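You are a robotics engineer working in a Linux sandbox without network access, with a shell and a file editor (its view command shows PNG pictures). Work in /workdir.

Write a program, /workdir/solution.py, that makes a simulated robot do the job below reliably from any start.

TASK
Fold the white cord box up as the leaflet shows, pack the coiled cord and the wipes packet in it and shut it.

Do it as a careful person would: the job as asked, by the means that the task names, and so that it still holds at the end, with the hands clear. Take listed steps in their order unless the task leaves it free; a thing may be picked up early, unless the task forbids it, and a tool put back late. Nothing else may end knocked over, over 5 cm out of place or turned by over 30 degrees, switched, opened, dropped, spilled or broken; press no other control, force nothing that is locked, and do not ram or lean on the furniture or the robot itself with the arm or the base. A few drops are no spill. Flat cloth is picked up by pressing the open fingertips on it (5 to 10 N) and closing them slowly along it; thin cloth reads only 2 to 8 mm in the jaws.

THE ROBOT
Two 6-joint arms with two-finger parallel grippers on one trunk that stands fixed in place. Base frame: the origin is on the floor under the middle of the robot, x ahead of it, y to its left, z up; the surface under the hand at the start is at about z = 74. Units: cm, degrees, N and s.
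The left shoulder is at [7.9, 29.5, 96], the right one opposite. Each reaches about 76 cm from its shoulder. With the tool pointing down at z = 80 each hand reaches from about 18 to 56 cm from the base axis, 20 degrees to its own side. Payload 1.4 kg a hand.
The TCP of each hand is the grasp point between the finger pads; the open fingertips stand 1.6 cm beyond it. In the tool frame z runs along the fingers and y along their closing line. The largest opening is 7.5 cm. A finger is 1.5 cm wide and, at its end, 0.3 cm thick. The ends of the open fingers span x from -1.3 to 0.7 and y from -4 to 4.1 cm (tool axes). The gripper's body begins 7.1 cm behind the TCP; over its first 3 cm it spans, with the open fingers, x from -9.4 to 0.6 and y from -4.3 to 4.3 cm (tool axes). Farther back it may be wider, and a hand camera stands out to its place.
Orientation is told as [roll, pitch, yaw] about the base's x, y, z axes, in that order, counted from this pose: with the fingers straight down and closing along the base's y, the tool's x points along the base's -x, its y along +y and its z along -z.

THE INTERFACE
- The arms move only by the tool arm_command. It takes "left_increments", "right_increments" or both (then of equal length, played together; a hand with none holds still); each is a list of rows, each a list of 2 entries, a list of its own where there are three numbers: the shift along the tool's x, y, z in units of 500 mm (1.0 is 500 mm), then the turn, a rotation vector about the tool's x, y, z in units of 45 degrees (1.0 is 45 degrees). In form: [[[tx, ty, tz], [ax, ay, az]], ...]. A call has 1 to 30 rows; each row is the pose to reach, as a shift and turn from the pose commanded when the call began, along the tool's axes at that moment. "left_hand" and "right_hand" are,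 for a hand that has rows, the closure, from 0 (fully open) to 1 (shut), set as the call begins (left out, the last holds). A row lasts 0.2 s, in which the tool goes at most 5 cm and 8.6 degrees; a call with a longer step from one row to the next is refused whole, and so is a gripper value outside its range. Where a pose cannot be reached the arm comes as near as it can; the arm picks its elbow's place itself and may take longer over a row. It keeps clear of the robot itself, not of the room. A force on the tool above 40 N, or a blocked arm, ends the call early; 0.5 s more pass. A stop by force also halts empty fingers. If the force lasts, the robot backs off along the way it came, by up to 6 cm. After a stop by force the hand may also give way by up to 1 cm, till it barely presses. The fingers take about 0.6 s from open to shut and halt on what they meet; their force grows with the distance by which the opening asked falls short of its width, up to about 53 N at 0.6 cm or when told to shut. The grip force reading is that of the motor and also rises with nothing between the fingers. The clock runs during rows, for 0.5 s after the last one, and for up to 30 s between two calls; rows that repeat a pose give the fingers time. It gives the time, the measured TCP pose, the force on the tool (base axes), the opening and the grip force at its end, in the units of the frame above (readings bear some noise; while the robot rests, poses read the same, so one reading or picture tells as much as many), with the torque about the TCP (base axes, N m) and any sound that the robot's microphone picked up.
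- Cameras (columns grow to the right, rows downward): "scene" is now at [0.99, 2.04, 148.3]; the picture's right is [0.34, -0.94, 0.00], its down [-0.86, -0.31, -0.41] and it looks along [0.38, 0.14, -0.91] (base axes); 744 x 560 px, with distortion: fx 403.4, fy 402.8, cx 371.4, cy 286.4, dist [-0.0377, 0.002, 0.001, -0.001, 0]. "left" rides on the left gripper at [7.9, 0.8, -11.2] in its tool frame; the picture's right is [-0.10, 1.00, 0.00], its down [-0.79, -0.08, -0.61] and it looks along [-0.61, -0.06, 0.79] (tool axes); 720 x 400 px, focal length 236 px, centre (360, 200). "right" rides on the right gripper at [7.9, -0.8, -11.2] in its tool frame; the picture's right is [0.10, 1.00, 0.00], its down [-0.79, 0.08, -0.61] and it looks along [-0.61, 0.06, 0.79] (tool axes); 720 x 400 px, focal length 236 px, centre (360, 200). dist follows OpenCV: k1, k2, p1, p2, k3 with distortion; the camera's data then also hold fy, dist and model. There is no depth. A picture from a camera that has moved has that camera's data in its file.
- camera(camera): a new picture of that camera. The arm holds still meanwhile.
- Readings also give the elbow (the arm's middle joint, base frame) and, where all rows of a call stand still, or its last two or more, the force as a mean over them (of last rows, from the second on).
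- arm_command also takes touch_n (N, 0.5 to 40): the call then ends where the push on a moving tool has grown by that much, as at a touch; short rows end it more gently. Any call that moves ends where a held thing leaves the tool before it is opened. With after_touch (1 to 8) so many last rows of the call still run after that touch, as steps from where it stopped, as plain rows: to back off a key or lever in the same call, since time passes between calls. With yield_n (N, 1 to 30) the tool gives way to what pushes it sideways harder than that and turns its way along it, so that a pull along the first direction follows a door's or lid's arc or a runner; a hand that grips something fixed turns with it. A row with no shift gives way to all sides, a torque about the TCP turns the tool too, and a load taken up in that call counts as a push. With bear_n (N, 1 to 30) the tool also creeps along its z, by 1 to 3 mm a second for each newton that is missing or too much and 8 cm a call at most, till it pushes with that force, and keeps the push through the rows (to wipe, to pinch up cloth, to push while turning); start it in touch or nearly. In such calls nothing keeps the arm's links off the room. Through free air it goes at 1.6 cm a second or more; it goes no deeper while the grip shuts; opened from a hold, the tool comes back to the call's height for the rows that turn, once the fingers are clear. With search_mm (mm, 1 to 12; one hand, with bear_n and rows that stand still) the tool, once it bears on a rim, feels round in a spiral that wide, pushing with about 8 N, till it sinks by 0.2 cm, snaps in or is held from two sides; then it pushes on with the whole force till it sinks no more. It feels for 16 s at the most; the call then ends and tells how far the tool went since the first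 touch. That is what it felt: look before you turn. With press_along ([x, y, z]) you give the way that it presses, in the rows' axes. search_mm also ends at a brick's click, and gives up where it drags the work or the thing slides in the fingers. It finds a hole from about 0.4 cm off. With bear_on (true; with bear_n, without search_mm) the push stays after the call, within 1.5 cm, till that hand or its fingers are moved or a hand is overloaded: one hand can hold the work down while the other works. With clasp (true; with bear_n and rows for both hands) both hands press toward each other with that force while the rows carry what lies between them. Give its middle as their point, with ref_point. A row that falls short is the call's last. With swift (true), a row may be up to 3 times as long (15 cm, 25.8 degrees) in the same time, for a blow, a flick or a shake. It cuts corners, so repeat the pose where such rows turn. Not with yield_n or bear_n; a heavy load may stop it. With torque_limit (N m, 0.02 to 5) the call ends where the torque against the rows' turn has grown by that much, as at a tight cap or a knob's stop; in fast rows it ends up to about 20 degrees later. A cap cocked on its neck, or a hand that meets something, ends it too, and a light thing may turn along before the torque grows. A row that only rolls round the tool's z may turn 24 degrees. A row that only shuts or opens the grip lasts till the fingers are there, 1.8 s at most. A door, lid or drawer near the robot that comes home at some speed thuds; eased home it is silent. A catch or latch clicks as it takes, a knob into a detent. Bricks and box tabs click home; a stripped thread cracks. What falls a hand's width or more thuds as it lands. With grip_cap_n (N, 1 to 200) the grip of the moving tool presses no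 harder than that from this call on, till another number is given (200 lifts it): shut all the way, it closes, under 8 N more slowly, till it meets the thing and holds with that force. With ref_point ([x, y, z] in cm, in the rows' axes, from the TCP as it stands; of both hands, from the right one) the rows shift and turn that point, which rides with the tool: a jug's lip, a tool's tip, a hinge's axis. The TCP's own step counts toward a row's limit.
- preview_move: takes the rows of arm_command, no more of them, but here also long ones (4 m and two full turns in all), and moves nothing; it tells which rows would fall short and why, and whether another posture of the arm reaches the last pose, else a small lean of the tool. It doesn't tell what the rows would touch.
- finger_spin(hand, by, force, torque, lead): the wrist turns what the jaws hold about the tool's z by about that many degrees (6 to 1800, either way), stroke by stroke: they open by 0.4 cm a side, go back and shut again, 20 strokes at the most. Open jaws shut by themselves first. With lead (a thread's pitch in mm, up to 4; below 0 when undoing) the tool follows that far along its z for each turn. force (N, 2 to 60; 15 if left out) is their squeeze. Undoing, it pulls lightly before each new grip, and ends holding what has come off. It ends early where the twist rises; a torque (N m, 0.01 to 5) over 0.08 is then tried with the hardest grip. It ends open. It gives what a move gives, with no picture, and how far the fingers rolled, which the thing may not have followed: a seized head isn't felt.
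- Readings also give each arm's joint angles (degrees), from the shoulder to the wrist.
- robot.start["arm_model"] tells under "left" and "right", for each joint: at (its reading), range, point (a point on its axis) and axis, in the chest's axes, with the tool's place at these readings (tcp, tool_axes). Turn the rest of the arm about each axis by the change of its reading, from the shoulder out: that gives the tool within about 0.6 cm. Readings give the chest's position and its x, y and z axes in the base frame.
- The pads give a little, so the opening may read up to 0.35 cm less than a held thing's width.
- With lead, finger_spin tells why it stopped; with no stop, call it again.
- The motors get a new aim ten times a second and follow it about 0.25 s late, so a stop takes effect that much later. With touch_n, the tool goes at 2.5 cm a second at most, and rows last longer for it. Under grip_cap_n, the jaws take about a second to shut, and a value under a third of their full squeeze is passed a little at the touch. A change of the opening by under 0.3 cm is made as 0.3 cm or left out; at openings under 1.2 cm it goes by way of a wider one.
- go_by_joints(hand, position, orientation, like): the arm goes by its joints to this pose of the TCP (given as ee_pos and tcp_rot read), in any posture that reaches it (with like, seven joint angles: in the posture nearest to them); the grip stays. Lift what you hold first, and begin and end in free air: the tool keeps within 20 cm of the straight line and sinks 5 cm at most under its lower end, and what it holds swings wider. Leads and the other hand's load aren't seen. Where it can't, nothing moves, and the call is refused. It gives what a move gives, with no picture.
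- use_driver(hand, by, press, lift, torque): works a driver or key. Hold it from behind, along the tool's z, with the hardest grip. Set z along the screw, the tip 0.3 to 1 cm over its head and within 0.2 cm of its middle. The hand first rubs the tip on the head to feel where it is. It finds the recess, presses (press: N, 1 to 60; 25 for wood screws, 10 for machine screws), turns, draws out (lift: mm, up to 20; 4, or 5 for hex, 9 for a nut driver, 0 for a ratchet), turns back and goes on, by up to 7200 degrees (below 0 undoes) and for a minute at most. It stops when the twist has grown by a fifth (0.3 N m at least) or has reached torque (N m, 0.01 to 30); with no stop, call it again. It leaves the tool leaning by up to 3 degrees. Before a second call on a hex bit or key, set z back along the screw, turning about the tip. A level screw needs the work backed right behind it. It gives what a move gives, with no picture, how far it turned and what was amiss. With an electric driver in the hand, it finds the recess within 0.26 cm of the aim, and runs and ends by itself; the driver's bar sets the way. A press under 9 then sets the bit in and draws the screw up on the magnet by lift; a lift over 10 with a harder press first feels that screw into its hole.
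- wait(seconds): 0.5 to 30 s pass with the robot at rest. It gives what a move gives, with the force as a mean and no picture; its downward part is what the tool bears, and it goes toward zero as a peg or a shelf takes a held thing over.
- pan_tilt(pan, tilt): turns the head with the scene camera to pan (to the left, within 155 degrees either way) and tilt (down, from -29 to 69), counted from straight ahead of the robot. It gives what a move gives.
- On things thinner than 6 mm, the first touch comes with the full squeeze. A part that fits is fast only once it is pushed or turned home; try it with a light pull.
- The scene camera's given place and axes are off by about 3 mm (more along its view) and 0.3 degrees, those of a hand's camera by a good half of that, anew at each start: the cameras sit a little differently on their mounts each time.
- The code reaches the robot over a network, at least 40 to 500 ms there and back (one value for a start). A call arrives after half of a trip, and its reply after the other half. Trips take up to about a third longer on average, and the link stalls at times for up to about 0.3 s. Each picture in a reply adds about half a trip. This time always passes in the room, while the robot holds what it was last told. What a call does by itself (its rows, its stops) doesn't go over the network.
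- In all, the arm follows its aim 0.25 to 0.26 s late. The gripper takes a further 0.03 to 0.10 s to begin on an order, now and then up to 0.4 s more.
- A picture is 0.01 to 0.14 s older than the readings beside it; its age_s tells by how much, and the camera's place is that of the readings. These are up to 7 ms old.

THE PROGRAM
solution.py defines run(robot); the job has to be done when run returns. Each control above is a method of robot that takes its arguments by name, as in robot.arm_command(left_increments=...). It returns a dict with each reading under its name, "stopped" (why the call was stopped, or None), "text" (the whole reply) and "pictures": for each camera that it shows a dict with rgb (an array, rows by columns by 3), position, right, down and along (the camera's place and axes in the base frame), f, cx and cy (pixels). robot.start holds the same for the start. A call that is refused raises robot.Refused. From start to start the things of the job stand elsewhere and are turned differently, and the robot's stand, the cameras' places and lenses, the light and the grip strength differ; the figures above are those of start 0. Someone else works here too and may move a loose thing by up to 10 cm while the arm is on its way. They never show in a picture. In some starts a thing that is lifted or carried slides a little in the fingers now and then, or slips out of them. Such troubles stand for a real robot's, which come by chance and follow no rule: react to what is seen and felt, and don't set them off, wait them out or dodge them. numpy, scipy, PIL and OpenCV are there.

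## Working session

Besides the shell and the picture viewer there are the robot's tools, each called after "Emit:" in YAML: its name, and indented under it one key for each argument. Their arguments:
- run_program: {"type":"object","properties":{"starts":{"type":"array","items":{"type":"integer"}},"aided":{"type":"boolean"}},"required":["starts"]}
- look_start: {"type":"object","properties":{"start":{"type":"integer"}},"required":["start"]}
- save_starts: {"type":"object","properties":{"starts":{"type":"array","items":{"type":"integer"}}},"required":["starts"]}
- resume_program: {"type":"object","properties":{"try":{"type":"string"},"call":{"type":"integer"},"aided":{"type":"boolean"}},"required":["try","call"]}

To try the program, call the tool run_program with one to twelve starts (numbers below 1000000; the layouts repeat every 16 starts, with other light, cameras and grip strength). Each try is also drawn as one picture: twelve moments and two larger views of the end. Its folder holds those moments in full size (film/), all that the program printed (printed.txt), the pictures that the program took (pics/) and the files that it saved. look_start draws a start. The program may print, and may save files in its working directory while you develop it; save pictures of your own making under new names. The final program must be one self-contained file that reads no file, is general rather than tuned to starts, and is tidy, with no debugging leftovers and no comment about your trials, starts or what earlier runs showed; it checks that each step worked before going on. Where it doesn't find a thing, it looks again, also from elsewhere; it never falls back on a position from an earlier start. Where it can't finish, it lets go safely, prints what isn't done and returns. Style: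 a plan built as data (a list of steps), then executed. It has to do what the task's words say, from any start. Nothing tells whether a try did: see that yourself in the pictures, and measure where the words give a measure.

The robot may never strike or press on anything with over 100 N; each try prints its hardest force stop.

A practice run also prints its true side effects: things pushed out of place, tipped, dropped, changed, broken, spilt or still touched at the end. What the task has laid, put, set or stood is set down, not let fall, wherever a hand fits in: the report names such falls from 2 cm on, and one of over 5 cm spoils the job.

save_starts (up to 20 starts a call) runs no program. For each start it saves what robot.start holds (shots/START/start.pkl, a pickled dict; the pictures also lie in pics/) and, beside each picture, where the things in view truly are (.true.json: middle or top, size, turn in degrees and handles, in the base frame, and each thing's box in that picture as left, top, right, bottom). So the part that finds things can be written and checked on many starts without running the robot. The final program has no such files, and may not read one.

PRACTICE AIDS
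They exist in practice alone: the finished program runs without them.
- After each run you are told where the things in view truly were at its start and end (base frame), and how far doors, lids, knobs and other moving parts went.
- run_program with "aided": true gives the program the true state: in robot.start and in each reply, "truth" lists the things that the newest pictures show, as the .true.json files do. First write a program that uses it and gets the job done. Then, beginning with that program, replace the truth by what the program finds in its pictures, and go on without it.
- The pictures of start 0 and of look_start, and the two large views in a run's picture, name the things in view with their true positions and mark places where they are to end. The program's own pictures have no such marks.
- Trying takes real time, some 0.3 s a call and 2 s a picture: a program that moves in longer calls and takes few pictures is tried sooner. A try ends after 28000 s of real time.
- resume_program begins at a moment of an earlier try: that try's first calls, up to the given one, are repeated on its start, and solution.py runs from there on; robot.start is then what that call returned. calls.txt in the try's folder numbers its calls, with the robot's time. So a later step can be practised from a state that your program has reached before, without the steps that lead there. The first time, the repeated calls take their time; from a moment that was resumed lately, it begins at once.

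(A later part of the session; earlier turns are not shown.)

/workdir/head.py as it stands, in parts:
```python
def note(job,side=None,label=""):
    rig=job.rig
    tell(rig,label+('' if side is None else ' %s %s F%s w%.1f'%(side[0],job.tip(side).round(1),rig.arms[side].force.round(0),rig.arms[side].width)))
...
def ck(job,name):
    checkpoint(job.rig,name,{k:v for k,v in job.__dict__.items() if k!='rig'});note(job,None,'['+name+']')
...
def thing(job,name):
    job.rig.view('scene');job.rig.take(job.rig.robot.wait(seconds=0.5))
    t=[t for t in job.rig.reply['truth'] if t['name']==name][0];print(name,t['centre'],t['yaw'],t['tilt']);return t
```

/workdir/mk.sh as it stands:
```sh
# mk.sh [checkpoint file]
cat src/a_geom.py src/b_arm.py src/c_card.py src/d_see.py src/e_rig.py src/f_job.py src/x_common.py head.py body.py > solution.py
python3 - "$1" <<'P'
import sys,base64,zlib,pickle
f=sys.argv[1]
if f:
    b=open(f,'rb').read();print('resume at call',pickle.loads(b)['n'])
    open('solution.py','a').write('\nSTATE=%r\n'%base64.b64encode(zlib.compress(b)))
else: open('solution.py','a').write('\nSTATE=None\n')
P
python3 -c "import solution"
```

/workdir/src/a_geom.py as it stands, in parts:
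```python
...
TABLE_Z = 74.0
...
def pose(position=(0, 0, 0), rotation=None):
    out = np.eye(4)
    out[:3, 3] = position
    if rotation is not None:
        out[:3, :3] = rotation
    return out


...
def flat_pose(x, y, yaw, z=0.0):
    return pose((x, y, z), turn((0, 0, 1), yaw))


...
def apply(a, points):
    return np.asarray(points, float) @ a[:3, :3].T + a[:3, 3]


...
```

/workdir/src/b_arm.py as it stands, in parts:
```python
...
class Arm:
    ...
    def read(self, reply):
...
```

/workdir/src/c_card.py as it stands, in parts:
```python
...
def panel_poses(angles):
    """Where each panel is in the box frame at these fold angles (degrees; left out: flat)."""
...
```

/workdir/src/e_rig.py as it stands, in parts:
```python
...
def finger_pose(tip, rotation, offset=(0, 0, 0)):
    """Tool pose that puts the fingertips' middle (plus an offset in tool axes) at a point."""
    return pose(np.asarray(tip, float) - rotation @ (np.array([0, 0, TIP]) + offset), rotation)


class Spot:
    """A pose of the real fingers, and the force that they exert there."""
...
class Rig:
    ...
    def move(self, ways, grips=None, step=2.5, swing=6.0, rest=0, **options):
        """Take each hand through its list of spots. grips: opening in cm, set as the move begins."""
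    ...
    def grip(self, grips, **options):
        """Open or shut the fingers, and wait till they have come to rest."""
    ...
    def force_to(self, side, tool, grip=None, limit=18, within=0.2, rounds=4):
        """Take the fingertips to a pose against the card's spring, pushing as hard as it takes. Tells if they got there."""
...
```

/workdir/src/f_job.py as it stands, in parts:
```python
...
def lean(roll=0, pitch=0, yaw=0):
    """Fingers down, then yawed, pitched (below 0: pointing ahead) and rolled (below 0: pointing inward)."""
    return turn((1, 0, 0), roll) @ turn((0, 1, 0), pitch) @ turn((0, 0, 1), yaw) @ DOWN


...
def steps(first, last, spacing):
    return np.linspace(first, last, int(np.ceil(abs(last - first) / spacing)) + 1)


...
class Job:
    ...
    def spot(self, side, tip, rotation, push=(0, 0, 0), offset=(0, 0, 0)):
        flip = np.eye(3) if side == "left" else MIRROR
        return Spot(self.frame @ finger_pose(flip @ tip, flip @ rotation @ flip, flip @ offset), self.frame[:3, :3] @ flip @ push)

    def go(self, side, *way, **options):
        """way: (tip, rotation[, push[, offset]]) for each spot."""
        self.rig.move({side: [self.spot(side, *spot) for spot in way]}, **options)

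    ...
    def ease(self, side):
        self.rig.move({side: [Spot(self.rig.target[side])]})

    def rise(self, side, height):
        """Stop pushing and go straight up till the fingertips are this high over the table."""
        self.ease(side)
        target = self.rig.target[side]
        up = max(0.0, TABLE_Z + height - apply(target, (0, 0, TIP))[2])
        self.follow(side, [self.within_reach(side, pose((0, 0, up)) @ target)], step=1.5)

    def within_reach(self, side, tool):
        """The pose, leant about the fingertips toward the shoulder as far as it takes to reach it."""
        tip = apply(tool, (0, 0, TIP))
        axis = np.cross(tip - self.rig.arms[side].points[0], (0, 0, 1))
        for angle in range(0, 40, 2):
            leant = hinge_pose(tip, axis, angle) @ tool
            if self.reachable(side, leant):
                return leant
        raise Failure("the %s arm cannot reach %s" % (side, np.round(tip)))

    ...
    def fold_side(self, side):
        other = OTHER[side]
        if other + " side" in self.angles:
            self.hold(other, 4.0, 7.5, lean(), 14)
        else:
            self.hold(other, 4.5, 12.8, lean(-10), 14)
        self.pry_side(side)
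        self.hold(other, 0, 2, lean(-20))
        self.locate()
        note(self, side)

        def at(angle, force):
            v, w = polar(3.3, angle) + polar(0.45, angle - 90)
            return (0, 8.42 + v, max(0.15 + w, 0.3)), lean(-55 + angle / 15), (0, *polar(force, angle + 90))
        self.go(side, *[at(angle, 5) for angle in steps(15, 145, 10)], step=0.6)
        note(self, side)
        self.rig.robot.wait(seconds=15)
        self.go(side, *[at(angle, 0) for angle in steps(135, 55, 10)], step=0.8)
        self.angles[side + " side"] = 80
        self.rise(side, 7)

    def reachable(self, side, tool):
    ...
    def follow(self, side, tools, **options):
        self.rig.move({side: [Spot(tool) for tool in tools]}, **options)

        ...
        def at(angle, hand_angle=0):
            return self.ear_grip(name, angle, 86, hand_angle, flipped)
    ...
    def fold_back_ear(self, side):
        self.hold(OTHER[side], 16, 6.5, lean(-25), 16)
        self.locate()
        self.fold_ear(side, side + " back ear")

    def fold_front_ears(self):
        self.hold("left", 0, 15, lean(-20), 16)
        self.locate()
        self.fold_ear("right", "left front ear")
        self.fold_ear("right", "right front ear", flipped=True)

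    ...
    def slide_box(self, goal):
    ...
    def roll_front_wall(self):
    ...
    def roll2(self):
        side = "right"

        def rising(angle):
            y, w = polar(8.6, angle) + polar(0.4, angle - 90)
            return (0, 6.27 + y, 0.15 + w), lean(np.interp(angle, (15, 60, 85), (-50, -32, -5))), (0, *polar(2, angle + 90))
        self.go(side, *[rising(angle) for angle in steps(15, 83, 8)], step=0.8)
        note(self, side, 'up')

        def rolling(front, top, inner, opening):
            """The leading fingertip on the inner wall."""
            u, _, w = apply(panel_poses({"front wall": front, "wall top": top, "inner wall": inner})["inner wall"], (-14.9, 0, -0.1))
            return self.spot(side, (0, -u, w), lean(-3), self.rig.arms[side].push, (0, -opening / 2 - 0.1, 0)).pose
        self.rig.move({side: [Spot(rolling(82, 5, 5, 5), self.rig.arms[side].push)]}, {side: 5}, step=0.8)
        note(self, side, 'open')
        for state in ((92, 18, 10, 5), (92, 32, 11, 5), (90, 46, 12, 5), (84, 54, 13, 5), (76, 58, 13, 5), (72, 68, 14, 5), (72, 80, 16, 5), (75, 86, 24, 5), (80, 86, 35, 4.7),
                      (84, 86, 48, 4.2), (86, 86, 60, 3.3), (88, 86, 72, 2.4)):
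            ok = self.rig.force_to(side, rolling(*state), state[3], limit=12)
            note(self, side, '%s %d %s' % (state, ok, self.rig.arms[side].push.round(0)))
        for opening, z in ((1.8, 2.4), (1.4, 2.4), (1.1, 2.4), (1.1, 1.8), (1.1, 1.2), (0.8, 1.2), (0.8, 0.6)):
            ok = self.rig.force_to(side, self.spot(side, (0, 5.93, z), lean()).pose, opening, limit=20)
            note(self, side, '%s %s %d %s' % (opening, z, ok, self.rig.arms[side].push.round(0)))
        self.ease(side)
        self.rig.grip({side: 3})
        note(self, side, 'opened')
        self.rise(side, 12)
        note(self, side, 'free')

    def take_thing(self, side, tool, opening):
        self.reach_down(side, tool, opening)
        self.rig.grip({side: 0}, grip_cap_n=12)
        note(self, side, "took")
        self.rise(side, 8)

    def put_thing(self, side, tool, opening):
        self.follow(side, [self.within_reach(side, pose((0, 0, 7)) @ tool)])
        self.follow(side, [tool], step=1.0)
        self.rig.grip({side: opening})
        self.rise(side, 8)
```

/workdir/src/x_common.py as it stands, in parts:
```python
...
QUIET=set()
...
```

```bash
cd /workdir && python3 - <<'P'
s=open('src/f_job.py').read()
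s=s.replace('''        self.go(side, *[at(angle, 5) for angle in steps(15, 145, 10)], step=0.6)
        note(self, side)
        self.rig.robot.wait(seconds=15)
        self.go(side, *[at(angle, 0) for angle in steps(135, 55, 10)], step=0.8)
''','''        self.go(side, *[at(angle, 5) for angle in steps(15, 145, 10)], step=0.6)
        for angle in (152, 160, 166):
            self.rig.force_to(side, self.spot(side, *at(angle, 0)).pose)
            note(self, side, str(angle))
        self.rig.robot.wait(seconds=15)
        self.go(side, *[at(angle, 0) for angle in steps(155, 65, 10)], step=0.8)
''')
s=s.replace("lean(-55 + angle / 15)","lean(np.interp(angle, (0, 120, 165), (-55, -47, -30)))")
a=s.index('        def rolling(');b=s.index('        for opening, z in')
s=s[:a]+'''        def rolling(front, top, inner):
            """The leading fingertip on the inner wall, and the opening at which the other one backs the front wall."""
            u, _, w = apply(panel_poses({"front wall": front, "wall top": top, "inner wall": inner})["inner wall"], (-15.1, 0, -0.1))
            opening = min(4.8, 6.75 + u) if top + inner > 90 else 4.8
            return self.spot(side, (0, -u, w - 0.3 * min(1, top / 60)), lean(-3), (0, 0, 0), (0, -opening / 2 - 0.1, 0)).pose, opening
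        self.rig.move({side: [Spot(rolling(82, 5, 5)[0], self.rig.arms[side].push)]}, {side: 4.8}, step=0.8)
        note(self, side, 'open')
        for state in ((91, 15, 10), (91, 30, 12), (91, 45, 13), (91, 60, 13), (90, 75, 13), (89, 88, 14), (88, 92, 25), (88, 92, 40), (88, 92, 55), (88, 92, 66)):
            ok = self.rig.force_to(side, *rolling(*state), limit=14, within=0.25)
            note(self, side, '%s %d %s' % (state, ok, self.rig.arms[side].push.round(0)))
        ck(self, 'rolled')
'''+s[b:]
s=s.replace("((1.8, 2.4), (1.4, 2.4), (1.1, 2.4), (1.1, 1.8), (1.1, 1.2), (0.8, 1.2), (0.8, 0.6))","((1.8, 1.8), (1.4, 1.8), (1.1, 1.8), (1.1, 1.2), (0.8, 1.2), (0.8, 0.6))")
open('src/f_job.py','w').write(s)
P
cat > body.py <<'E'
def exp(job):
    job.fold_side('left');ck(job,'ls')
    job.fold_side('right');ck(job,'rs')
    job.fold_back_ear('right')
    job.fold_back_ear('left');ck(job,'be')
    t=thing(job,'wipes packet');yaw=(t['yaw']+70)%180-70
    job.take_thing('right',finger_pose((*t['centre'][:2],74.4),lean(0,0,yaw)),6.5)
    job.put_thing('right',finger_pose((52,-22,74.4),lean()),6.5)
    t=thing(job,'coiled cord')
    job.take_thing('left',finger_pose((t['centre'][0],t['centre'][1]+3.8,74.3),lean()),4)
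    job.put_thing('left',finger_pose((48,46,74.3),lean()),4)
    job.slide_box(flat_pose(33,-1,90,TABLE_Z));ck(job,'turned')
    job.fold_front_ears();ck(job,'fe')
    QUIET.update(['left back ear','right back ear'])
    job.roll_front_wall();ck(job,'under')
    job.roll2();ck(job,'fw')
E
sh mk.sh runs/032_start4/ck_placed.pkl
```

```text
resume at call 59
```

Emit:
resume_program:
  try: "032_start4"
  call: 59
  aided: true

```text
start 4: the program ran to its end; ended at 586 s after 294 calls; force stops 0; side effects: cord box is still touched; picture: runs/043_start4/film.png
truly, at the start (base frame, cm): white cord box middle [37.6, 4.7, 74.1], turned -91.0 degrees; coiled cord middle [48.0, 26.0, 74.8], turned 103.0 degrees; white cord box inside top [37.8, 4.7, 74.3], turned -91.0 degrees; wipes packet middle [33.4, -21.0, 74.8], turned 142.0 degrees; white cord box right front ear middle [28.6, -6.0, 74.1], turned to -0.0 degrees (shut 90.0, open 0.0); white cord box right side middle [37.5, -6.1, 74.1], turned to -0.0 degrees (shut 90.0, open 0.0); white cord box right back ear middle [46.0, -6.1, 74.1], turned to 0.0 degrees (shut 90.0, open 0.0); white cord box front wall middle [29.0, 4.8, 74.1], turned to -0.0 degrees (shut 90.0, open 0.0); white cord box left front ear middle [28.9, 15.5, 74.1], turned to -0.0 degrees (shut 90.0, open 0.0); white cord box wall top middle [26.3, 4.8, 74.1], turned to -0.0 degrees (shut 90.0, open 0.0); white cord box inner wall middle [23.6, 4.8, 74.1], turned to 0.0 degrees (shut 90.0, open 0.0); white cord box left side middle [37.7, 15.5, 74.1], turned to -0.0 degrees (shut 90.0, open 0.0); white cord box back wall middle [46.2, 4.6, 74.1], turned to -0.0 degrees (shut 90.0, open 0.0); white cord box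 right lid wing middle [54.5, -5.2, 74.1], turned to 0.0 degrees (shut 90.0, open 0.0); white cord box left back ear middle [46.3, 15.3, 74.1], turned to 0.0 degrees (shut 90.0, open 0.0); white cord box lid middle [54.3, 4.5, 74.1], turned to -0.0 degrees (shut 90.0, open 0.0)
truly, at the end (base frame, cm): white cord box middle [32.7, 0.2, 74.1], turned 0.0 degrees; coiled cord middle [47.8, 42.5, 74.8], turned 104.0 degrees; white cord box inside top [32.7, 0.4, 74.3], turned 0.0 degrees; wipes packet middle [51.6, -22.1, 74.8], turned -180.0 degrees; white cord box left back ear middle [26.7, 6.0, 76.8], turned to 94.6 degrees (shut 90.0, open 0.0); white cord box left side middle [24.1, 0.3, 76.5], turned to 83.5 degrees (shut 90.0, open 0.0); white cord box back wall middle [32.8, 8.8, 74.2], turned to 0.2 degrees (shut 90.0, open 0.0); white cord box inner wall middle [32.7, -6.2, 78.6], turned to 20.8 degrees (shut 90.0, open 0.0); white cord box front wall middle [32.7, -7.6, 76.0], turned to 50.1 degrees (shut 90.0, open 0.0); white cord box wall top middle [32.7, -8.8, 78.0], turned to 96.3 degrees (shut 90.0, open 0.0); white cord box right side middle [41.4, 0.2, 76.5], turned to 83.5 degrees (shut 90.0, open 0.0); white cord box left front ear middle [22.1, -7.8, 76.3], turned to -42.8 degrees (shut 90.0, open 0.0); white cord box right back ear middle [42.9, 8.3, 76.3], turned to -33.7 degrees (shut 90.0, open 0.0); white cord box lid middle [32.9, 16.9, 74.2], turned to -0.1 degrees (shut 90.0, open 0.0); white cord box right front ear middle [43.3, -7.9, 76.3], turned to -42.3 degrees (shut 90.0, open 0.0); white cord box left lid wing middle [23.2, 17.3, 74.2], turned to 0.9 degrees (shut 90.0, open 0.0)
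truly, parts that move: white cord box right front ear turns from 90 (shut) to 0 (open) degrees: -0 at the start, -73.7 to 0.4 on the way, -42.3 at the end; white cord box right side turns from 90 (shut) to 0 (open) degrees: -0 at the start, -0.2 to 159.4 on the way, 83.5 at the end; white cord box right back ear turns from 90 (shut) to 0 (open) degrees: 0 at the start, -73.7 to 0.5 on the way, -33.7 at the end; white cord box front wall turns from 90 (shut) to 0 (open) degrees: -0 at the start, -0.1 to 87.4 on the way, 50.1 at the end; white cord box left front ear turns from 90 (shut) to 0 (open) degrees: -0 at the start, -74.5 to -0 on the way, -42.8 at the end; white cord box wall top turns from 90 (shut) to 0 (open) degrees: -0 at the start, -0.1 to 159.3 on the way, 96.3 at the end; white cord box inner wall turns from 90 (shut) to 0 (open) degrees: 0 at the start, -9 to 30.7 on the way, 20.8 at the end; white cord box left side turns from 90 (shut) to 0 (open) degrees: -0 at the start, -0 to 159.5 on the way, 83.5 at the end
1 74.1 y89.2 t0
open r [0.4 9.  8.9] F[-0.  0. -4.] w4.8 | Ls84 Rs84 Lf-52 Rf-52 F85 T6 I6 | 32.7 0.1 74.1 y89.2 t0
(91, 15, 10) 1 [-2.  4. -4.] r [0.1 7.1 8.5] F[-1. -7.  4.] w4.8 | Ls84 Rs84 Lf-52 Rf-52 F87 T18 I13 | 32.7 0.1 74.1 y89.0 t0
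(91, 30, 12) 0 [-2.  1.  2.] r [0.  6.  7.6] F[-1. -4. -0.] w4.8 | Ls84 Rs84 Lf-52 Rf-52 F87 T39 I13 | 32.7 0.1 74.1 y89.0 t0
(91, 45, 13) 1 [-2.  2. -1.] r [-0.1  5.4  7.1] F[-3. -7.  3.] w4.8 | Ls84 Rs84 Lf-52 Rf-52 F87 T48 I12 | 32.7 0.2 74.1 y89.0 t0
(91, 60, 13) 1 [-0.  1. -3.] r [-0.2  4.7  5.9] F[-4. -5.  3.] w4.8 | Ls84 Rs84 Lf-52 Rf-52 F87 T68 I12 | 32.7 0.2 74.1 y89.0 t0
(90, 75, 13) 1 [-0.  1. -3.] r [-0.2  4.6  4.9] F[-1. -2.  5.] w4.8 | Ls84 Rs84 Lf-52 Rf-52 F86 T81 I12 | 32.7 0.2 74.1 y89.0 t0
(89, 88, 14) 1 [-0.  1. -3.] r [-0.2  4.5  4.1] F[ 1. -2.  5.] w4.4 | Ls84 Rs84 Lf-52 Rf-51 F86 T94 I11 | 32.7 0.2 74.1 y89.0 t0
(88, 92, 25) 1 [-0.  1. -3.] r [-0.2  4.6  3.3] F[1. 1. 5.] w4.1 | Ls84 Rs84 Lf-52 Rf-51 F85 T106 I10 | 32.7 0.2 74.1 y89.0 t0
(88, 92, 40) 1 [-0.  1. -3.] r [-0.1  4.8  2.6] F[-1.  1.  5.] w3.7 | Ls84 Rs84 Lf-52 Rf-51 F85 T117 I9 | 32.7 0.2 74.1 y89.0 t0
(88, 92, 55) 1 [-0.  1. -3.] r [-0.1  5.1  2. ] F[-0.  1.  5.] w3.2 | Ls84 Rs84 Lf-51 Rf-51 F84 T130 I9 | 32.7 0.2 74.1 y89.0 t0
(88, 92, 66) 1 [-0.  1. -3.] r [-0.1  5.4  1.5] F[-1.  0.  6.] w2.5 | Ls84 Rs84 Lf-51 Rf-49 F84 T141 I9 | 32.7 0.2 74.1 y89.2 t0
[rolled] | Ls84 Rs84 Lf-48 Rf-48 F83 T143 I9 | 32.7 0.2 74.1 y89.2 t0
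1.8 1.8 0 [ 2. -4.  3.] r [-0.2  5.6  1.7] F[-6. -4. -2.] w2.3 | Ls84 Rs84 Lf-48 Rf-48 F83 T146 I6 B2 | 32.7 0.2 74.3 y89.2 t2
1.4 1.8 0 [ 3. -6.  3.] r [-0.1  5.7  1.8] F[-4. -1.  0.] w2.2 | Ls84 Rs84 Lf-47 Rf-47 F82 T151 B2 | 32.7 0.2 74.4 y89.2 t2
1.1 1.8 1 [ 3. -6.  3.] r [-0.1  5.8  1.9] F[-6. -3.  0.] w2.2 | Ls84 Rs84 Lf-46 Rf-47 F82 T151 B2 | 32.7 0.2 74.4 y89.4 t2
1.1 1.2 0 [ 4. -6. -7.] r [0.  5.7 1.5] F[-2.  0. 12.] w2.2 | Ls84 Rs84 Lf-46 Rf-46 F82 T156 I-4 B2 | 32.7 0.2 74.3 y89.4 t2
0.8 1.2 1 [  4.  -7. -11.] r [0.  5.8 1.3] F[-2.  1. 14.] w2.2 | Ls84 Rs84 Lf-46 Rf-46 F82 T158 I-7 | 32.7 0.2 74.2 y89.4 t1
0.8 0.6 0 [  4.  -5. -19.] r [-0.   5.8  1. ] F[-5. -3. 25.] w2.2 | Ls83 Rs83 Lf-46 Rf-46 F83 T159 I-9 | 32.7 0.2 74.1 y89.4 t0
opened r [-0.1  5.7  0.8] F[-0. -2.  5.] w3.0 | Ls84 Rs84 Lf-43 Rf-42 F77 T130 I31 | 32.7 0.2 74.1 y89.6 t0
free r [ 0.4  6.  12. ] F[-1. -1. -3.] w3.0 | Ls84 Rs84 Lf-43 Rf-42 F50 T96 I21 | 32.7 0.2 74.1 y89.6 t0
[fw] | Ls84 Rs84 Lf-43 Rf-42 F50 T96 I21 | 32.7 0.2 74.1 y89.6 t0
```

```bash
cd /workdir && head -50 runs/043_start4/printed.txt | cut -c1-200
```

```text
 l [ 3.5 13.   1.9] F[-1.  8. -4.] w0.0 |  | 33.6 0.0 75.0 y0.4 t4
 l [ 2.6 12.5  1.6] F[1. 4. 3.] w0.0 |  | 33.3 -0.2 75.2 y1.6 t5
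 l [ 1.2 10.8  0.8] F[-5. -1.  4.] w0.0 |  | 33.2 -0.3 75.5 y2.0 t6
 l [ 1.7 11.3  0.2] F[-2. -1.  1.] w0.0 | Ls22 | 33.2 -0.3 74.1 y2.0 t0
152 l [0.1 5.7 2.2] F[-4.  8. 10.] w0.0 | Ls141 Lf-12 Lb-12 | 33.2 -0.3 74.1 y2.1 t0
160 l [0.1 5.5 1.9] F[-3. 10. 14.] w0.0 | Ls148 Lf-30 Lb-30 | 33.2 -0.3 74.1 y2.1 t0
166 l [0.1 5.1 1.3] F[-3.  7. 12.] w0.0 | Ls160 Lf-74 Lb-74 | 33.2 -0.3 74.1 y2.1 t0
[ls] | Ls95 Lf-42 Lb-42 | 33.2 -0.4 74.1 y2.1 t0
 r [ 3.4 13.1  1.8] F[-1. -8. -4.] w0.0 | Ls86 Rs7 Lf-42 Lb-42 | 33.2 -0.3 74.6 y2.4 t3
 r [ 2.7 12.2  1.7] F[ 2. -4.  4.] w0.0 | Ls89 Rs5 Lf-41 Lb-42 B2 | 33.0 0.1 74.9 y1.4 t5
 r [-0.6 11.3  1. ] F[-9. -4.  8.] w0.0 | Ls86 Rs3 Lf-37 Lb-42 | 32.0 1.0 74.6 y-4.5 t3
 r [ 2.1 12.6  1.1] F[-6. -0.  5.] w0.0 | Ls86 Rs19 Lf-36 Lb-41 | 32.5 1.5 74.1 y-2.7 t0
152 r [0.2 5.4 2.3] F[-3. -5. 11.] w0.0 | Ls86 Rs144 Lf-36 Rf-20 Lb-41 Rb-20 | 32.5 1.5 74.1 y-2.7 t0
160 r [0.2 5.1 1.7] F[ 1. -5. 14.] w0.0 | Ls86 Rs153 Lf-36 Rf-50 Lb-41 Rb-50 | 32.5 1.5 74.1 y-2.7 t0
166 r [0.1 5.1 1.4] F[ 0. -1. 10.] w0.0 | Ls86 Rs159 Lf-36 Rf-74 Lb-41 Rb-74 | 32.5 1.5 74.1 y-2.7 t0
[rs] | Ls86 Rs95 Lf-36 Rf-42 Lb-41 Rb-42 | 32.5 1.5 74.1 y-2.5 t0
pinched 0 r [9.5 8.6 1.3] F[-0. -1.  1.] w0.0 | Ls95 Rs91 Rf-42 Lb-42 Rb-33 | 32.5 1.5 74.2 y-2.5 t0
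last 165 r [1.6 7.8 1.9] F[ 2.  5. -3.] w0.0 | Ls95 Rs90 Rf-42 Lb-42 Rb-33 | 32.4 1.5 74.2 y-2.5 t0
 r [5.9 4.2 7.7] F[-2. -0. -4.] w2.5 | Ls95 Rs90 Rf-42 Lb-42 Rb-33 | 32.4 1.5 74.2 y-2.5 t0
pinched 0 l [10.2  8.4  1.8] F[ 6. -1.  0.] w0.2 | Ls86 Rs90 Lf-36 Rb-33 | 32.4 1.5 74.2 y-2.5 t0
last 165 l [2.4 7.5 2.3] F[ 4. -4. -0.] w0.2 | Ls87 Rs90 Lf-36 Lb163 Rb-33 F3 B-12 D9 | 32.5 1.5 74.5 y-2.5 t3
 l [6.  4.3 7.8] F[-1. -0. -3.] w2.5 | Ls80 Rs90 Lf-36 Lb95 Rb-33 | 32.4 1.5 74.2 y-2.5 t0
[be] | Ls80 Rs90 Lf-36 Lb95 Rb-33 | 32.4 1.5 74.2 y-2.5 t0
wipes packet [33.6, -21.0, 74.8] 142.0 0
took r [ 2.2 22.4  0.3] F[4. 1. 0.] w4.1 | Ls81 Rs90 Lf-36 Rf-42 Lb95 Rb-34 | 32.4 1.5 74.2 y-2.5 t0
coiled cord [48.0, 26.0, 74.8] 103.0 0
took l [14.3 28.8  0.2] F[4. 0. 0.] w1.4 | Ls81 Rs90 Lb95 Rb-34 | 32.4 1.5 74.2 y-2.4 t0
took r [-0.1  8.6  2.2] F[4. 5. 0.] w0.2 | Ls82 Rs86 Lf-37 Rf-42 Lb95 Rb-34 | 32.4 1.6 74.2 y-2.5 t0
 r [9.4 1.9 2.6] F[-7. -6.  2.] w0.2 | Ls84 Rs86 Rf-42 Lb95 Rb-34 | 33.0 -0.4 74.3 y88.6 t1
[turned] | Ls84 Rs86 Rf-42 Lb95 Rb-34 | 32.9 -0.6 74.2 y89.6 t0
pinched 18 r [-7.3  9.8  1.9] F[-5. -2.  0.] w0.0 | Ls84 Lf-42 Lb95 Rb-34 | 32.9 -0.6 74.2 y89.7 t0
last 165 r [-7.7  2.   1.8] F[-1. -4.  2.] w0.0 | Ls84 Lf-42 Lb95 Rb-34 | 32.9 -0.6 74.2 y89.7 t0
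 r [-3.9  6.   8.1] F[-1.  0. -4.] w2.5 | Ls84 Lf-42 Lb95 Rb-34 | 32.9 -0.6 74.2 y89.7 t0
pinched 0 r [ 9.  10.   2.6] F[ 4.  3. -2.] w0.0 | Rs82 Rf-45 Lb95 Rb-34 | 32.9 -0.6 74.2 y89.5 t0
last 165 r [7.5 1.9 2.5] F[-7. -5.  2.] w0.0 | Rs82 Rf-45 Lb95 Rb-34 | 32.9 -0.6 74.2 y89.5 t0
 r [4.6 6.4 7.9] F[-2. -0. -2.] w2.5 | Rs82 Rf-45 Lb95 Rb-34 | 32.9 -0.6 74.2 y89.5 t0
[fe] | Rs82 Rf-45 Lb95 Rb-34 | 32.9 -0.6 74.2 y89.5 t0
took l [8.8 1.9 2.1] F[ 4. -5. -0.] w0.2 | Ls84 Rs86 Lf-42 Rf-42 | 32.8 -0.7 74.2 y89.6 t0
lifted r [ 2.4 19.2  2.5] F[-4.  3.  2.] w0.0 | Ls85 Rs88 Lf-39 Rf-42 | 31.5 -0.5 76.6 y89.2 t12
under r [ 1.8 14.4  1. ] F[ 4. -3. -5.] w0.0 | Ls86 Rs90 Lf-40 Rf-42 | 31.9 -0.3 76.6 y89.8 t12
held r [ 2.4 14.9  0.9] F[ 4. -2. -4.] w0.0 | Ls86 Rs88 Lf-40 Rf-42 F10 T5 I4 | 32.7 0.1 74.1 y89.2 t0
[under] | Ls86 Rs88 Lf-40 Rf-42 F10 T5 I4 | 32.7 0.1 74.1 y89.2 t0
up r [0.5 6.9 8.8] F[-5. -6. -0.] w0.0 | Ls86 Rs87 Lf-45 Rf-48 F80 T8 I7 | 32.7 0.1 74.1 y89.2 t0
open r [0.4 9.  8.9] F[-0.  0. -4.] w4.8 | Ls84 Rs84 Lf-52 Rf-52 F85 T6 I6 | 32.7 0.1 74.1 y89.2 t0
(91, 15, 10) 1 [-2.  4. -4.] r [0.1 7.1 8.5] F[-1. -7.  4.] w4.8 | Ls84 Rs84 Lf-52 Rf-52 F87 T18 I13 | 32.7 0.1 74.1 y89.0 t0
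(91, 30, 12) 0 [-2.  1.  2.] r [0.  6.  7.6] F[-1. -4. -0.] w4.8 | Ls84 Rs84 Lf-52 Rf-52 F87 T39 I13 | 32.7 0.1 74.1 y89.0 t0
(91, 45, 13) 1 [-2.  2. -1.] r [-0.1  5.4  7.1] F[-3. -7.  3.] w4.8 | Ls84 Rs84 Lf-52 Rf-52 F87 T48 I12 | 32.7 0.2 74.1 y89.0 t0
(91, 60, 13) 1 [-0.  1. -3.] r [-0.2  4.7  5.9] F[-4. -5.  3.] w4.8 | Ls84 Rs84 Lf-52 Rf-52 F87 T68 I12 | 32.7 0.2 74.1 y89.0 t0
(90, 75, 13) 1 [-0.  1. -3.] r [-0.2  4.6  4.9] F[-1. -2.  5.] w4.8 | Ls84 Rs84 Lf-52 Rf-52 F86 T81 I12 | 32.7 0.2 74.1 y89.0 t0
(89, 88, 14) 1 [-0.  1. -3.] r [-0.2  4.5  4.1] F[ 1. -2.  5.] w4.4 | Ls84 Rs84 Lf-52 Rf-51 F86 T94 I11 | 32.7 0.2 74.1 y89.0 t0
```

View /workdir/runs/043_start4/film.png

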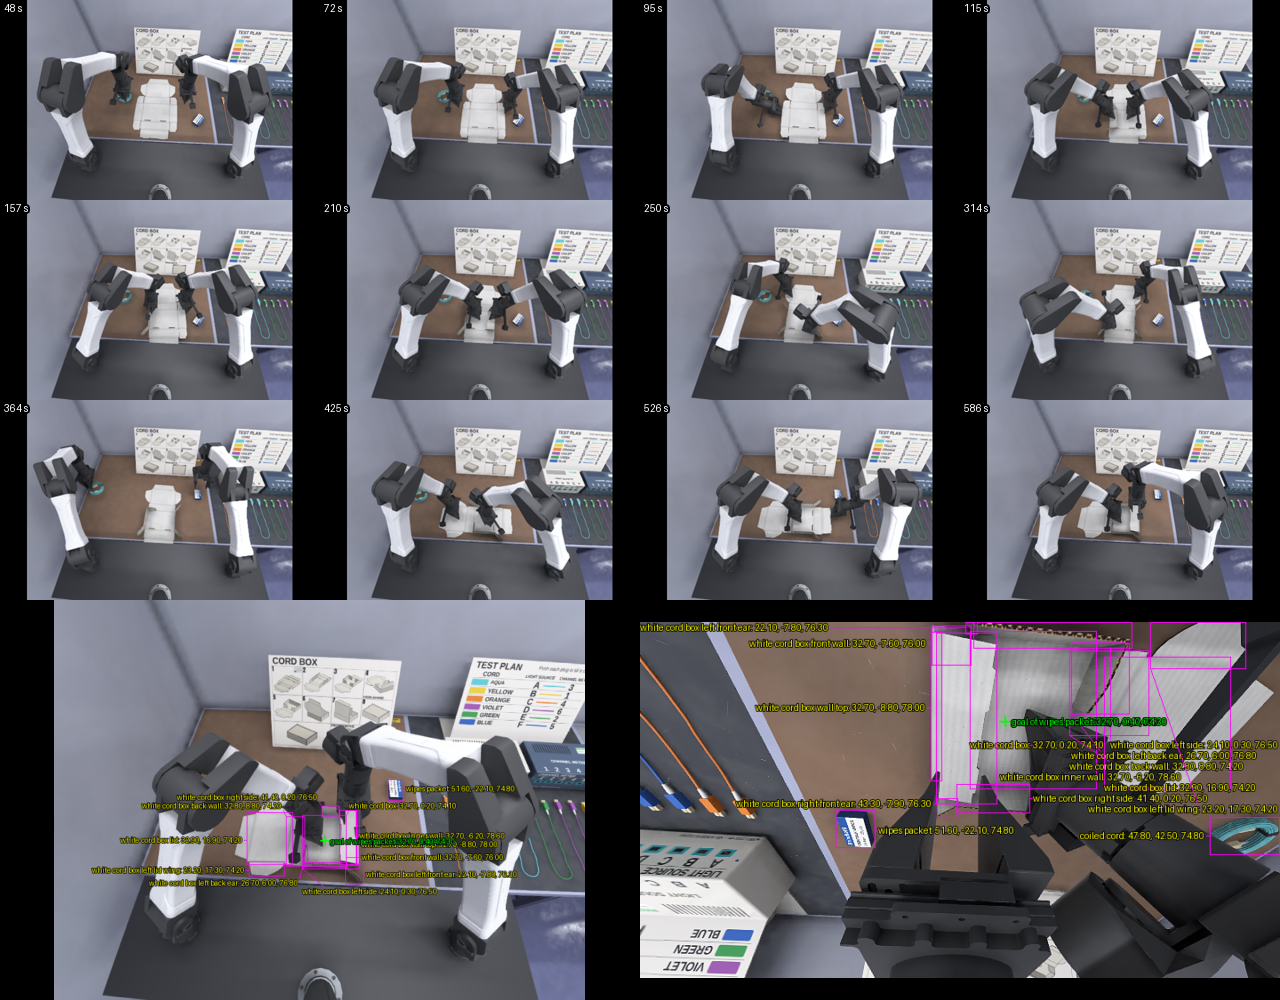

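```bash
cd /workdir && python3 - <<'P'
s=open('src/f_job.py').read()
s=s.replace('''        for angle in (152, 160, 166):
            self.rig.force_to(side, self.spot(side, *at(angle, 0)).pose)
            note(self, side, str(angle))
''','''        note(self, side)
''').replace("steps(155, 65, 10)","steps(135, 55, 10)").replace("lean(np.interp(angle, (0, 120, 165), (-55, -47, -30)))","lean(-55 + angle / 15)")
s=s.replace("opening = min(4.8, 6.75 + u) if top + inner > 90 else 4.8","opening = 6.75 + u if top + inner > 110 else 5.8")
s=s.replace("{side: 4.8}, step=0.8","{side: 5.8}, step=0.8")
s=s.replace("((91, 15, 10), (91, 30, 12), (91, 45, 13), (91, 60, 13), (90, 75, 13), (89, 88, 14), (88, 92, 25), (88, 92, 40), (88, 92, 55), (88, 92, 66)):\n",
"((92, 15, 10), (92, 35, 12), (92, 55, 13), (91, 70, 12), (91, 82, 10), 0, (88, 70, 8), (78, 60, 4), (68, 55, 2), (75, 62, 4), (83, 75, 9), (85, 86, 12), (86, 92, 14), (88, 92, 25), (88, 92, 40), (88, 92, 55), (88, 92, 66)):\n            if not state:\n                self.rig.robot.wait(seconds=10)\n                continue\n")
open('src/f_job.py','w').write(s)
P
cat > body.py <<'E'
def exp(job):
    QUIET.update(['left back ear','right back ear'])
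    job.roll2();ck(job,'fw')
E
sh mk.sh runs/040_start4/ck_under.pkl
```

```text
resume at call 280
```

Emit:
resume_program:
  try: "040_start4"
  call: 280
  aided: true

```text
start 4: the program ran to its end; ended at 585 s after 61 calls; force stops 0; side effects: cord box is still touched; cord box front is still touched; cord box inner is still touched; picture: runs/044_start4/film.png
truly, at the start (base frame, cm): white cord box middle [37.6, 4.7, 74.1], turned -91.0 degrees; coiled cord middle [48.0, 26.0, 74.8], turned 103.0 degrees; white cord box inside top [37.8, 4.7, 74.3], turned -91.0 degrees; wipes packet middle [33.4, -21.0, 74.8], turned 142.0 degrees; white cord box right front ear middle [28.6, -6.0, 74.1], turned to -0.0 degrees (shut 90.0, open 0.0); white cord box right side middle [37.5, -6.1, 74.1], turned to -0.0 degrees (shut 90.0, open 0.0); white cord box right back ear middle [46.0, -6.1, 74.1], turned to 0.0 degrees (shut 90.0, open 0.0); white cord box front wall middle [29.0, 4.8, 74.1], turned to -0.0 degrees (shut 90.0, open 0.0); white cord box left front ear middle [28.9, 15.5, 74.1], turned to -0.0 degrees (shut 90.0, open 0.0); white cord box wall top middle [26.3, 4.8, 74.1], turned to -0.0 degrees (shut 90.0, open 0.0); white cord box inner wall middle [23.6, 4.8, 74.1], turned to 0.0 degrees (shut 90.0, open 0.0); white cord box left side middle [37.7, 15.5, 74.1], turned to -0.0 degrees (shut 90.0, open 0.0); white cord box back wall middle [46.2, 4.6, 74.1], turned to -0.0 degrees (shut 90.0, open 0.0); white cord box right lid wing middle [54.5, -5.2, 74.1], turned to 0.0 degrees (shut 90.0, open 0.0); white cord box left back ear middle [46.3, 15.3, 74.1], turned to 0.0 degrees (shut 90.0, open 0.0); white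 cord box lid middle [54.3, 4.5, 74.1], turned to -0.0 degrees (shut 90.0, open 0.0)
truly, at the end (base frame, cm): white cord box middle [32.1, 0.0, 74.2], turned -2.0 degrees; coiled cord middle [47.7, 42.6, 74.8], turned 100.0 degrees; white cord box inside top [32.1, 0.2, 74.3], turned -2.0 degrees; wipes packet middle [51.4, -22.1, 74.8], turned 179.0 degrees; white cord box inner wall middle [31.9, -4.8, 76.7], turned to 64.4 degrees (shut 90.0, open 0.0); white cord box front wall middle [31.8, -6.3, 76.6], turned to 88.7 degrees (shut 90.0, open 0.0); white cord box wall top middle [31.9, -6.0, 78.9], turned to 95.1 degrees (shut 90.0, open 0.0); white cord box right front ear middle [37.3, -6.1, 76.5], turned to 89.6 degrees (shut 90.0, open 0.0); white cord box left front ear middle [26.4, -5.7, 76.5], turned to 89.5 degrees (shut 90.0, open 0.0); white cord box left back ear middle [26.6, 6.1, 76.5], turned to 91.9 degrees (shut 90.0, open 0.0); white cord box left side middle [23.7, 0.4, 76.5], turned to 90.4 degrees (shut 90.0, open 0.0); white cord box back wall middle [32.4, 8.7, 74.2], turned to 0.3 degrees (shut 90.0, open 0.0); white cord box right back ear middle [38.0, 5.7, 76.5], turned to 91.1 degrees (shut 90.0, open 0.0); white cord box right side middle [40.5, -0.3, 76.5], turned to 90.4 degrees (shut 90.0, open 0.0); white cord box lid middle [32.7, 16.7, 74.2], turned to -0.1 degrees (shut 90.0, open 0.0); white cord box left lid wing middle [23.0, 17.4, 74.2], turned to 0.9 degrees (shut 90.0, open 0.0)
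truly, parts that move: white cord box right front ear turns from 90 (shut) to 0 (open) degrees: -0 at the start, -0 to 125.6 on the way, 89.6 at the end; white cord box right side turns from 90 (shut) to 0 (open) degrees: -0 at the start, -0 to 90.5 on the way, 90.4 at the end; white cord box right back ear turns from 90 (shut) to 0 (open) degrees: 0 at the start, 0 to 92.5 on the way, 91.1 at the end; white cord box front wall turns from 90 (shut) to 0 (open) degrees: -0 at the start, -0 to 94.5 on the way, 88.7 at the end; white cord box left front ear turns from 90 (shut) to 0 (open) degrees: -0 at the start, -0 to 121.6 on the way, 89.5 at the end; white cord box wall top turns from 90 (shut) to 0 (open) degrees: -0 at the start, -0 to 98.3 on the way, 95.1 at the end; white cord box inner wall turns from 90 (shut) to 0 (open) degrees: 0 at the start, 0 to 64.4 on the way, 64.4 at the end; white cord box left side turns from 90 (shut) to 0 (open) degrees: -0 at the start, -0 to 90.5 on the way, 90.4 at the end
3 9. ] F[ 6.  3. -1.] w5.8 | Ls82 Rs82 Lf97 Rf92 F87 T6 I5 | 32.1 0.1 74.1 y88.0 t0
(92, 15, 10) 1 [-1.  2. -4.] r [0.  7.5 8.3] F[-2. -6.  4.] w5.8 | Ls81 Rs82 Lf106 Rf106 F92 T13 I10 | 32.1 0.1 74.1 y88.0 t0
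(92, 35, 12) 0 [ 0.  3. -1.] r [-0.2  6.5  7.3] F[-4. -8.  2.] w5.7 | Ls81 Rs81 Lf116 Rf118 F94 T30 I12 | 32.1 0.1 74.1 y87.8 t0
(92, 55, 13) 0 [ 1.  2. -1.] r [0.3 4.7 6.3] F[-4. -4.  3.] w5.8 | Ls79 Rs80 Lf119 Rf125 F94 T55 I10 | 32.1 0.2 74.1 y87.8 t0
(91, 70, 12) 0 [ 0. -1. -6.] r [0.3 4.6 5.4] F[ 2.  2. 11.] w5.8 | Ls80 Rs80 Lf120 Rf121 F94 T62 I14 | 32.1 0.2 74.1 y88.0 t0
(91, 82, 10) 0 [ -0.  -1. -14.] r [0.2 4.7 4.9] F[ 1. -1. 19.] w5.8 | Ls82 Rs82 Lf121 Rf122 F94 T59 I23 | 32.1 0.2 74.1 y88.0 t0
(88, 70, 8) 0 [-2. -0. -3.] r [-0.2  6.5  5.3] F[ 2.  0. -1.] w5.8 | Ls86 Rs86 Lf98 Rf93 F70 T76 I29 | 32.1 0.2 74.1 y88.0 t0
(78, 60, 4) 1 [ 1.  3. -1.] r [-0.1  7.2  6.9] F[-0.  1. -2.] w5.8 | Ls82 Rs83 Lf98 Rf92 F76 T53 I20 | 32.1 0.2 74.1 y88.0 t0
(68, 55, 2) 1 [-0. -0. -1.] r [-0.1  8.9  7.7] F[ 5.  5. -1.] w5.8 | Ls82 Rs83 Lf98 Rf92 F65 T47 I18 | 32.1 0.2 74.1 y88.0 t0
(75, 62, 4) 1 [ 0.  0. -0.] r [-0.1  7.6  7. ] F[-5. -5.  2.] w5.8 | Ls82 Rs83 Lf98 Rf92 F73 T53 I19 | 32.1 0.2 74.1 y88.0 t0
(83, 75, 9) 1 [ 0.  0. -0.] r [-0.   5.9  5.9] F[-5. -5.  3.] w5.8 | Ls82 Rs83 Lf98 Rf92 F84 T60 I21 | 32.1 0.2 74.1 y88.0 t0
(85, 86, 12) 1 [ 1. -1. -4.] r [0.  5.3 4.6] F[-2. -0.  6.] w5.8 | Ls86 Rs86 Lf105 Rf98 F91 T67 I26 | 32.1 0.2 74.1 y88.0 t0
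(86, 92, 14) 0 [ 1. -2.  1.] r [0.  5.6 3.5] F[3. 2. 2.] w5.8 | Ls90 Rs88 Lf98 Rf94 F90 T82 I32 | 32.1 0.2 74.1 y88.0 t0
(88, 92, 25) 1 [ 0.  0. -5.] r [0.1 4.8 3.3] F[-3. -4.  6.] w4.2 | Ls89 Rs89 Lf94 Rf94 F91 T89 I28 | 32.1 0.2 74.1 y88.0 t0
(88, 92, 40) 1 [-1. -1. -0.] r [0.1 4.9 2.3] F[0. 2. 4.] w3.8 | Ls90 Rs90 Lf93 Rf92 F91 T98 I32 | 32.1 0.2 74.1 y88.0 t0
   STOP 333 stopped in row 2 (right hand): the held thing left the tool; the commanded pose is now the measured one
(88, 92, 55) 1 [-1. -1. -2.] r [0.  5.2 1.9] F[1. 3. 6.] w3.3 | Ls90 Rs90 Lf92 Rf91 F90 T98 I43 | 32.1 0.2 74.1 y88.0 t0
(88, 92, 66) 0 [-0. -2. -0.] r [-0.1  5.6  1.2] F[-2.  3.  4.] w2.6 | Ls90 Rs90 Lf91 Rf90 F90 T98 I57 | 32.1 0.1 74.1 y87.9 t0
[rolled] | Ls90 Rs90 Lf90 Rf90 F90 T98 I58 | 32.1 0.1 74.1 y87.9 t0
FAIL a move was cut short: right hand out of reach, approached as far as the arm can: row 1 (row 1: the arm would meet the other arm; short by 0.5 cm and 1.0 degrees)
 | Ls90 Rs90 Lf90 Rf90 F89 T95 I64 | 32.1 0.0 74.2 y88.0 t0
```

```bash
cd /workdir && cat > body.py <<'E'
def exp(job):
    QUIET.update(['left back ear','right back ear'])
    self=job;side='right'
    self.rise('left',8);self.go('left',((0,20,12),lean()))
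    note(self,side,'alone')
    for opening, z in ((2.2,2.5),(1.8, 2.5), (1.4, 2.5), (1.1, 2.5), (1.1, 1.8), (1.1, 1.2), (0.8, 1.2), (0.8, 0.6)):
        ok = self.rig.force_to(side, self.spot(side, (0, 6.45-opening/2, z), lean()).pose, opening, limit=20)
        note(self, side, '%s %s %d %s g%.0f' % (opening, z, ok, self.rig.arms[side].push.round(0),self.rig.reply['right_grasp_force']))
    self.ease(side)
    self.rig.grip({side: 3})
    note(self, side, 'opened')
    self.rise(side, 12)
    note(self, side, 'free')
E
sh mk.sh runs/044_start4/ck_rolled.pkl
```

```text
resume at call 340
```

Emit:
resume_program:
  try: "044_start4"
  call: 340
  aided: true

```text
start 4: the program ran to its end; ended at 586 s after 1 calls; force stops 0; side effects: cord box inner is still touched; picture: runs/045_start4/film.png
truly, at the start (base frame, cm): white cord box middle [37.6, 4.7, 74.1], turned -91.0 degrees; coiled cord middle [48.0, 26.0, 74.8], turned 103.0 degrees; white cord box inside top [37.8, 4.7, 74.3], turned -91.0 degrees; wipes packet middle [33.4, -21.0, 74.8], turned 142.0 degrees; white cord box right front ear middle [28.6, -6.0, 74.1], turned to -0.0 degrees (shut 90.0, open 0.0); white cord box right side middle [37.5, -6.1, 74.1], turned to -0.0 degrees (shut 90.0, open 0.0); white cord box right back ear middle [46.0, -6.1, 74.1], turned to 0.0 degrees (shut 90.0, open 0.0); white cord box front wall middle [29.0, 4.8, 74.1], turned to -0.0 degrees (shut 90.0, open 0.0); white cord box left front ear middle [28.9, 15.5, 74.1], turned to -0.0 degrees (shut 90.0, open 0.0); white cord box wall top middle [26.3, 4.8, 74.1], turned to -0.0 degrees (shut 90.0, open 0.0); white cord box inner wall middle [23.6, 4.8, 74.1], turned to 0.0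 degrees (shut 90.0, open 0.0); white cord box left side middle [37.7, 15.5, 74.1], turned to -0.0 degrees (shut 90.0, open 0.0); white cord box back wall middle [46.2, 4.6, 74.1], turned to -0.0 degrees (shut 90.0, open 0.0); white cord box right lid wing middle [54.5, -5.2, 74.1], turned to 0.0 degrees (shut 90.0, open 0.0); white cord box left back ear middle [46.3, 15.3, 74.1], turned to 0.0 degrees (shut 90.0, open 0.0); white cord box lid middle [54.3, 4.5, 74.1], turned to -0.0 degrees (shut 90.0, open 0.0)
truly, at the end (base frame, cm): white cord box middle [32.0, -0.7, 74.1], turned -2.0 degrees; coiled cord middle [47.7, 42.6, 74.8], turned 100.0 degrees; white cord box inside top [32.1, -0.6, 74.3], turned -2.0 degrees; wipes packet middle [51.4, -22.1, 74.8], turned 179.0 degrees; white cord box inner wall middle [31.9, -5.3, 76.7], turned to 56.2 degrees (shut 90.0, open 0.0); white cord box front wall middle [31.8, -7.0, 76.5], turned to 90.1 degrees (shut 90.0, open 0.0); white cord box wall top middle [31.8, -6.6, 78.8], turned to 97.6 degrees (shut 90.0, open 0.0); white cord box right front ear middle [37.3, -6.9, 76.5], turned to 89.7 degrees (shut 90.0, open 0.0); white cord box left front ear middle [26.4, -6.5, 76.5], turned to 90.1 degrees (shut 90.0, open 0.0); white cord box left back ear middle [26.5, 5.3, 76.5], turned to 91.9 degrees (shut 90.0, open 0.0); white cord box left side middle [23.7, -0.4, 76.5], turned to 90.5 degrees (shut 90.0, open 0.0); white cord box right back ear middle [38.0, 4.9, 76.5], turned to 91.1 degrees (shut 90.0, open 0.0); white cord box back wall middle [32.4, 7.9, 74.1], turned to -0.0 degrees (shut 90.0, open 0.0); white cord box right side middle [40.4, -1.0, 76.5], turned to 90.5 degrees (shut 90.0, open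 0.0); white cord box lid middle [32.6, 16.0, 74.1], turned to 0.0 degrees (shut 90.0, open 0.0); white cord box left lid wing middle [23.0, 16.6, 74.2], turned to 0.9 degrees (shut 90.0, open 0.0)
truly, parts that move: white cord box right front ear turns from 90 (shut) to 0 (open) degrees: -0 at the start, -0 to 125.6 on the way, 89.7 at the end; white cord box right side turns from 90 (shut) to 0 (open) degrees: -0 at the start, -0 to 90.5 on the way, 90.5 at the end; white cord box right back ear turns from 90 (shut) to 0 (open) degrees: 0 at the start, 0 to 92.5 on the way, 91.1 at the end; white cord box front wall turns from 90 (shut) to 0 (open) degrees: -0 at the start, -0 to 94.5 on the way, 90.1 at the end; white cord box left front ear turns from 90 (shut) to 0 (open) degrees: -0 at the start, -0 to 121.6 on the way, 90.1 at the end; white cord box wall top turns from 90 (shut) to 0 (open) degrees: -0 at the start, -0 to 98.3 on the way, 97.6 at the end; white cord box inner wall turns from 90 (shut) to 0 (open) degrees: 0 at the start, 0 to 57.5 on the way, 56.2 at the end; white cord box left side turns from 90 (shut) to 0 (open) degrees: -0 at the start, -0 to 90.5 on the way, 90.5 at the end
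FAIL a move was cut short: left hand out of reach, approached as far as the arm can: row 6 (row 6: the arm would meet the other arm; short by 0.6 cm and 1.0 degrees)
 | Ls90 Rs90 Lf90 Rf90 F90 T98 I56 | 32.0 -0.7 74.2 y87.9 t0
```

```bash
cd /workdir && python3 - <<'P'
s=open('src/f_job.py').read()
s=s.replace('''    def within_reach(''','''    def withdraw(self, side, distance=8):
        """Stop pushing and draw the fingers back along themselves."""
        self.ease(side)
        self.follow(side, [self.within_reach(side, self.rig.target[side] @ pose((0, 0, -distance)))], step=1.5)

    def within_reach(''')
open('src/f_job.py','w').write(s)
P
cat > body.py <<'E'
def exp(job):
    QUIET.update(['left back ear','right back ear'])
    self=job;side='right'
    self.withdraw('left');self.go('left',((0,20,12),lean()))
    note(self,side,'alone')
    for opening, z in ((2.2,2.5),(1.8, 2.5), (1.4, 2.5), (1.1, 2.5), (1.1, 1.8), (1.1, 1.2), (0.8, 1.2), (0.8, 0.6)):
        ok = self.rig.force_to(side, self.spot(side, (0, 6.45-opening/2, z), lean()).pose, opening, limit=20)
        note(self, side, '%s %s %d %s g%.0f' % (opening, z, ok, self.rig.arms[side].push.round(0),self.rig.reply['right_grasp_force']))
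    self.ease(side)
    self.rig.grip({side: 3})
    note(self, side, 'opened')
    self.rise(side, 12)
    note(self, side, 'free')
E
sh mk.sh runs/044_start4/ck_rolled.pkl
```

```text
resume at call 340
```

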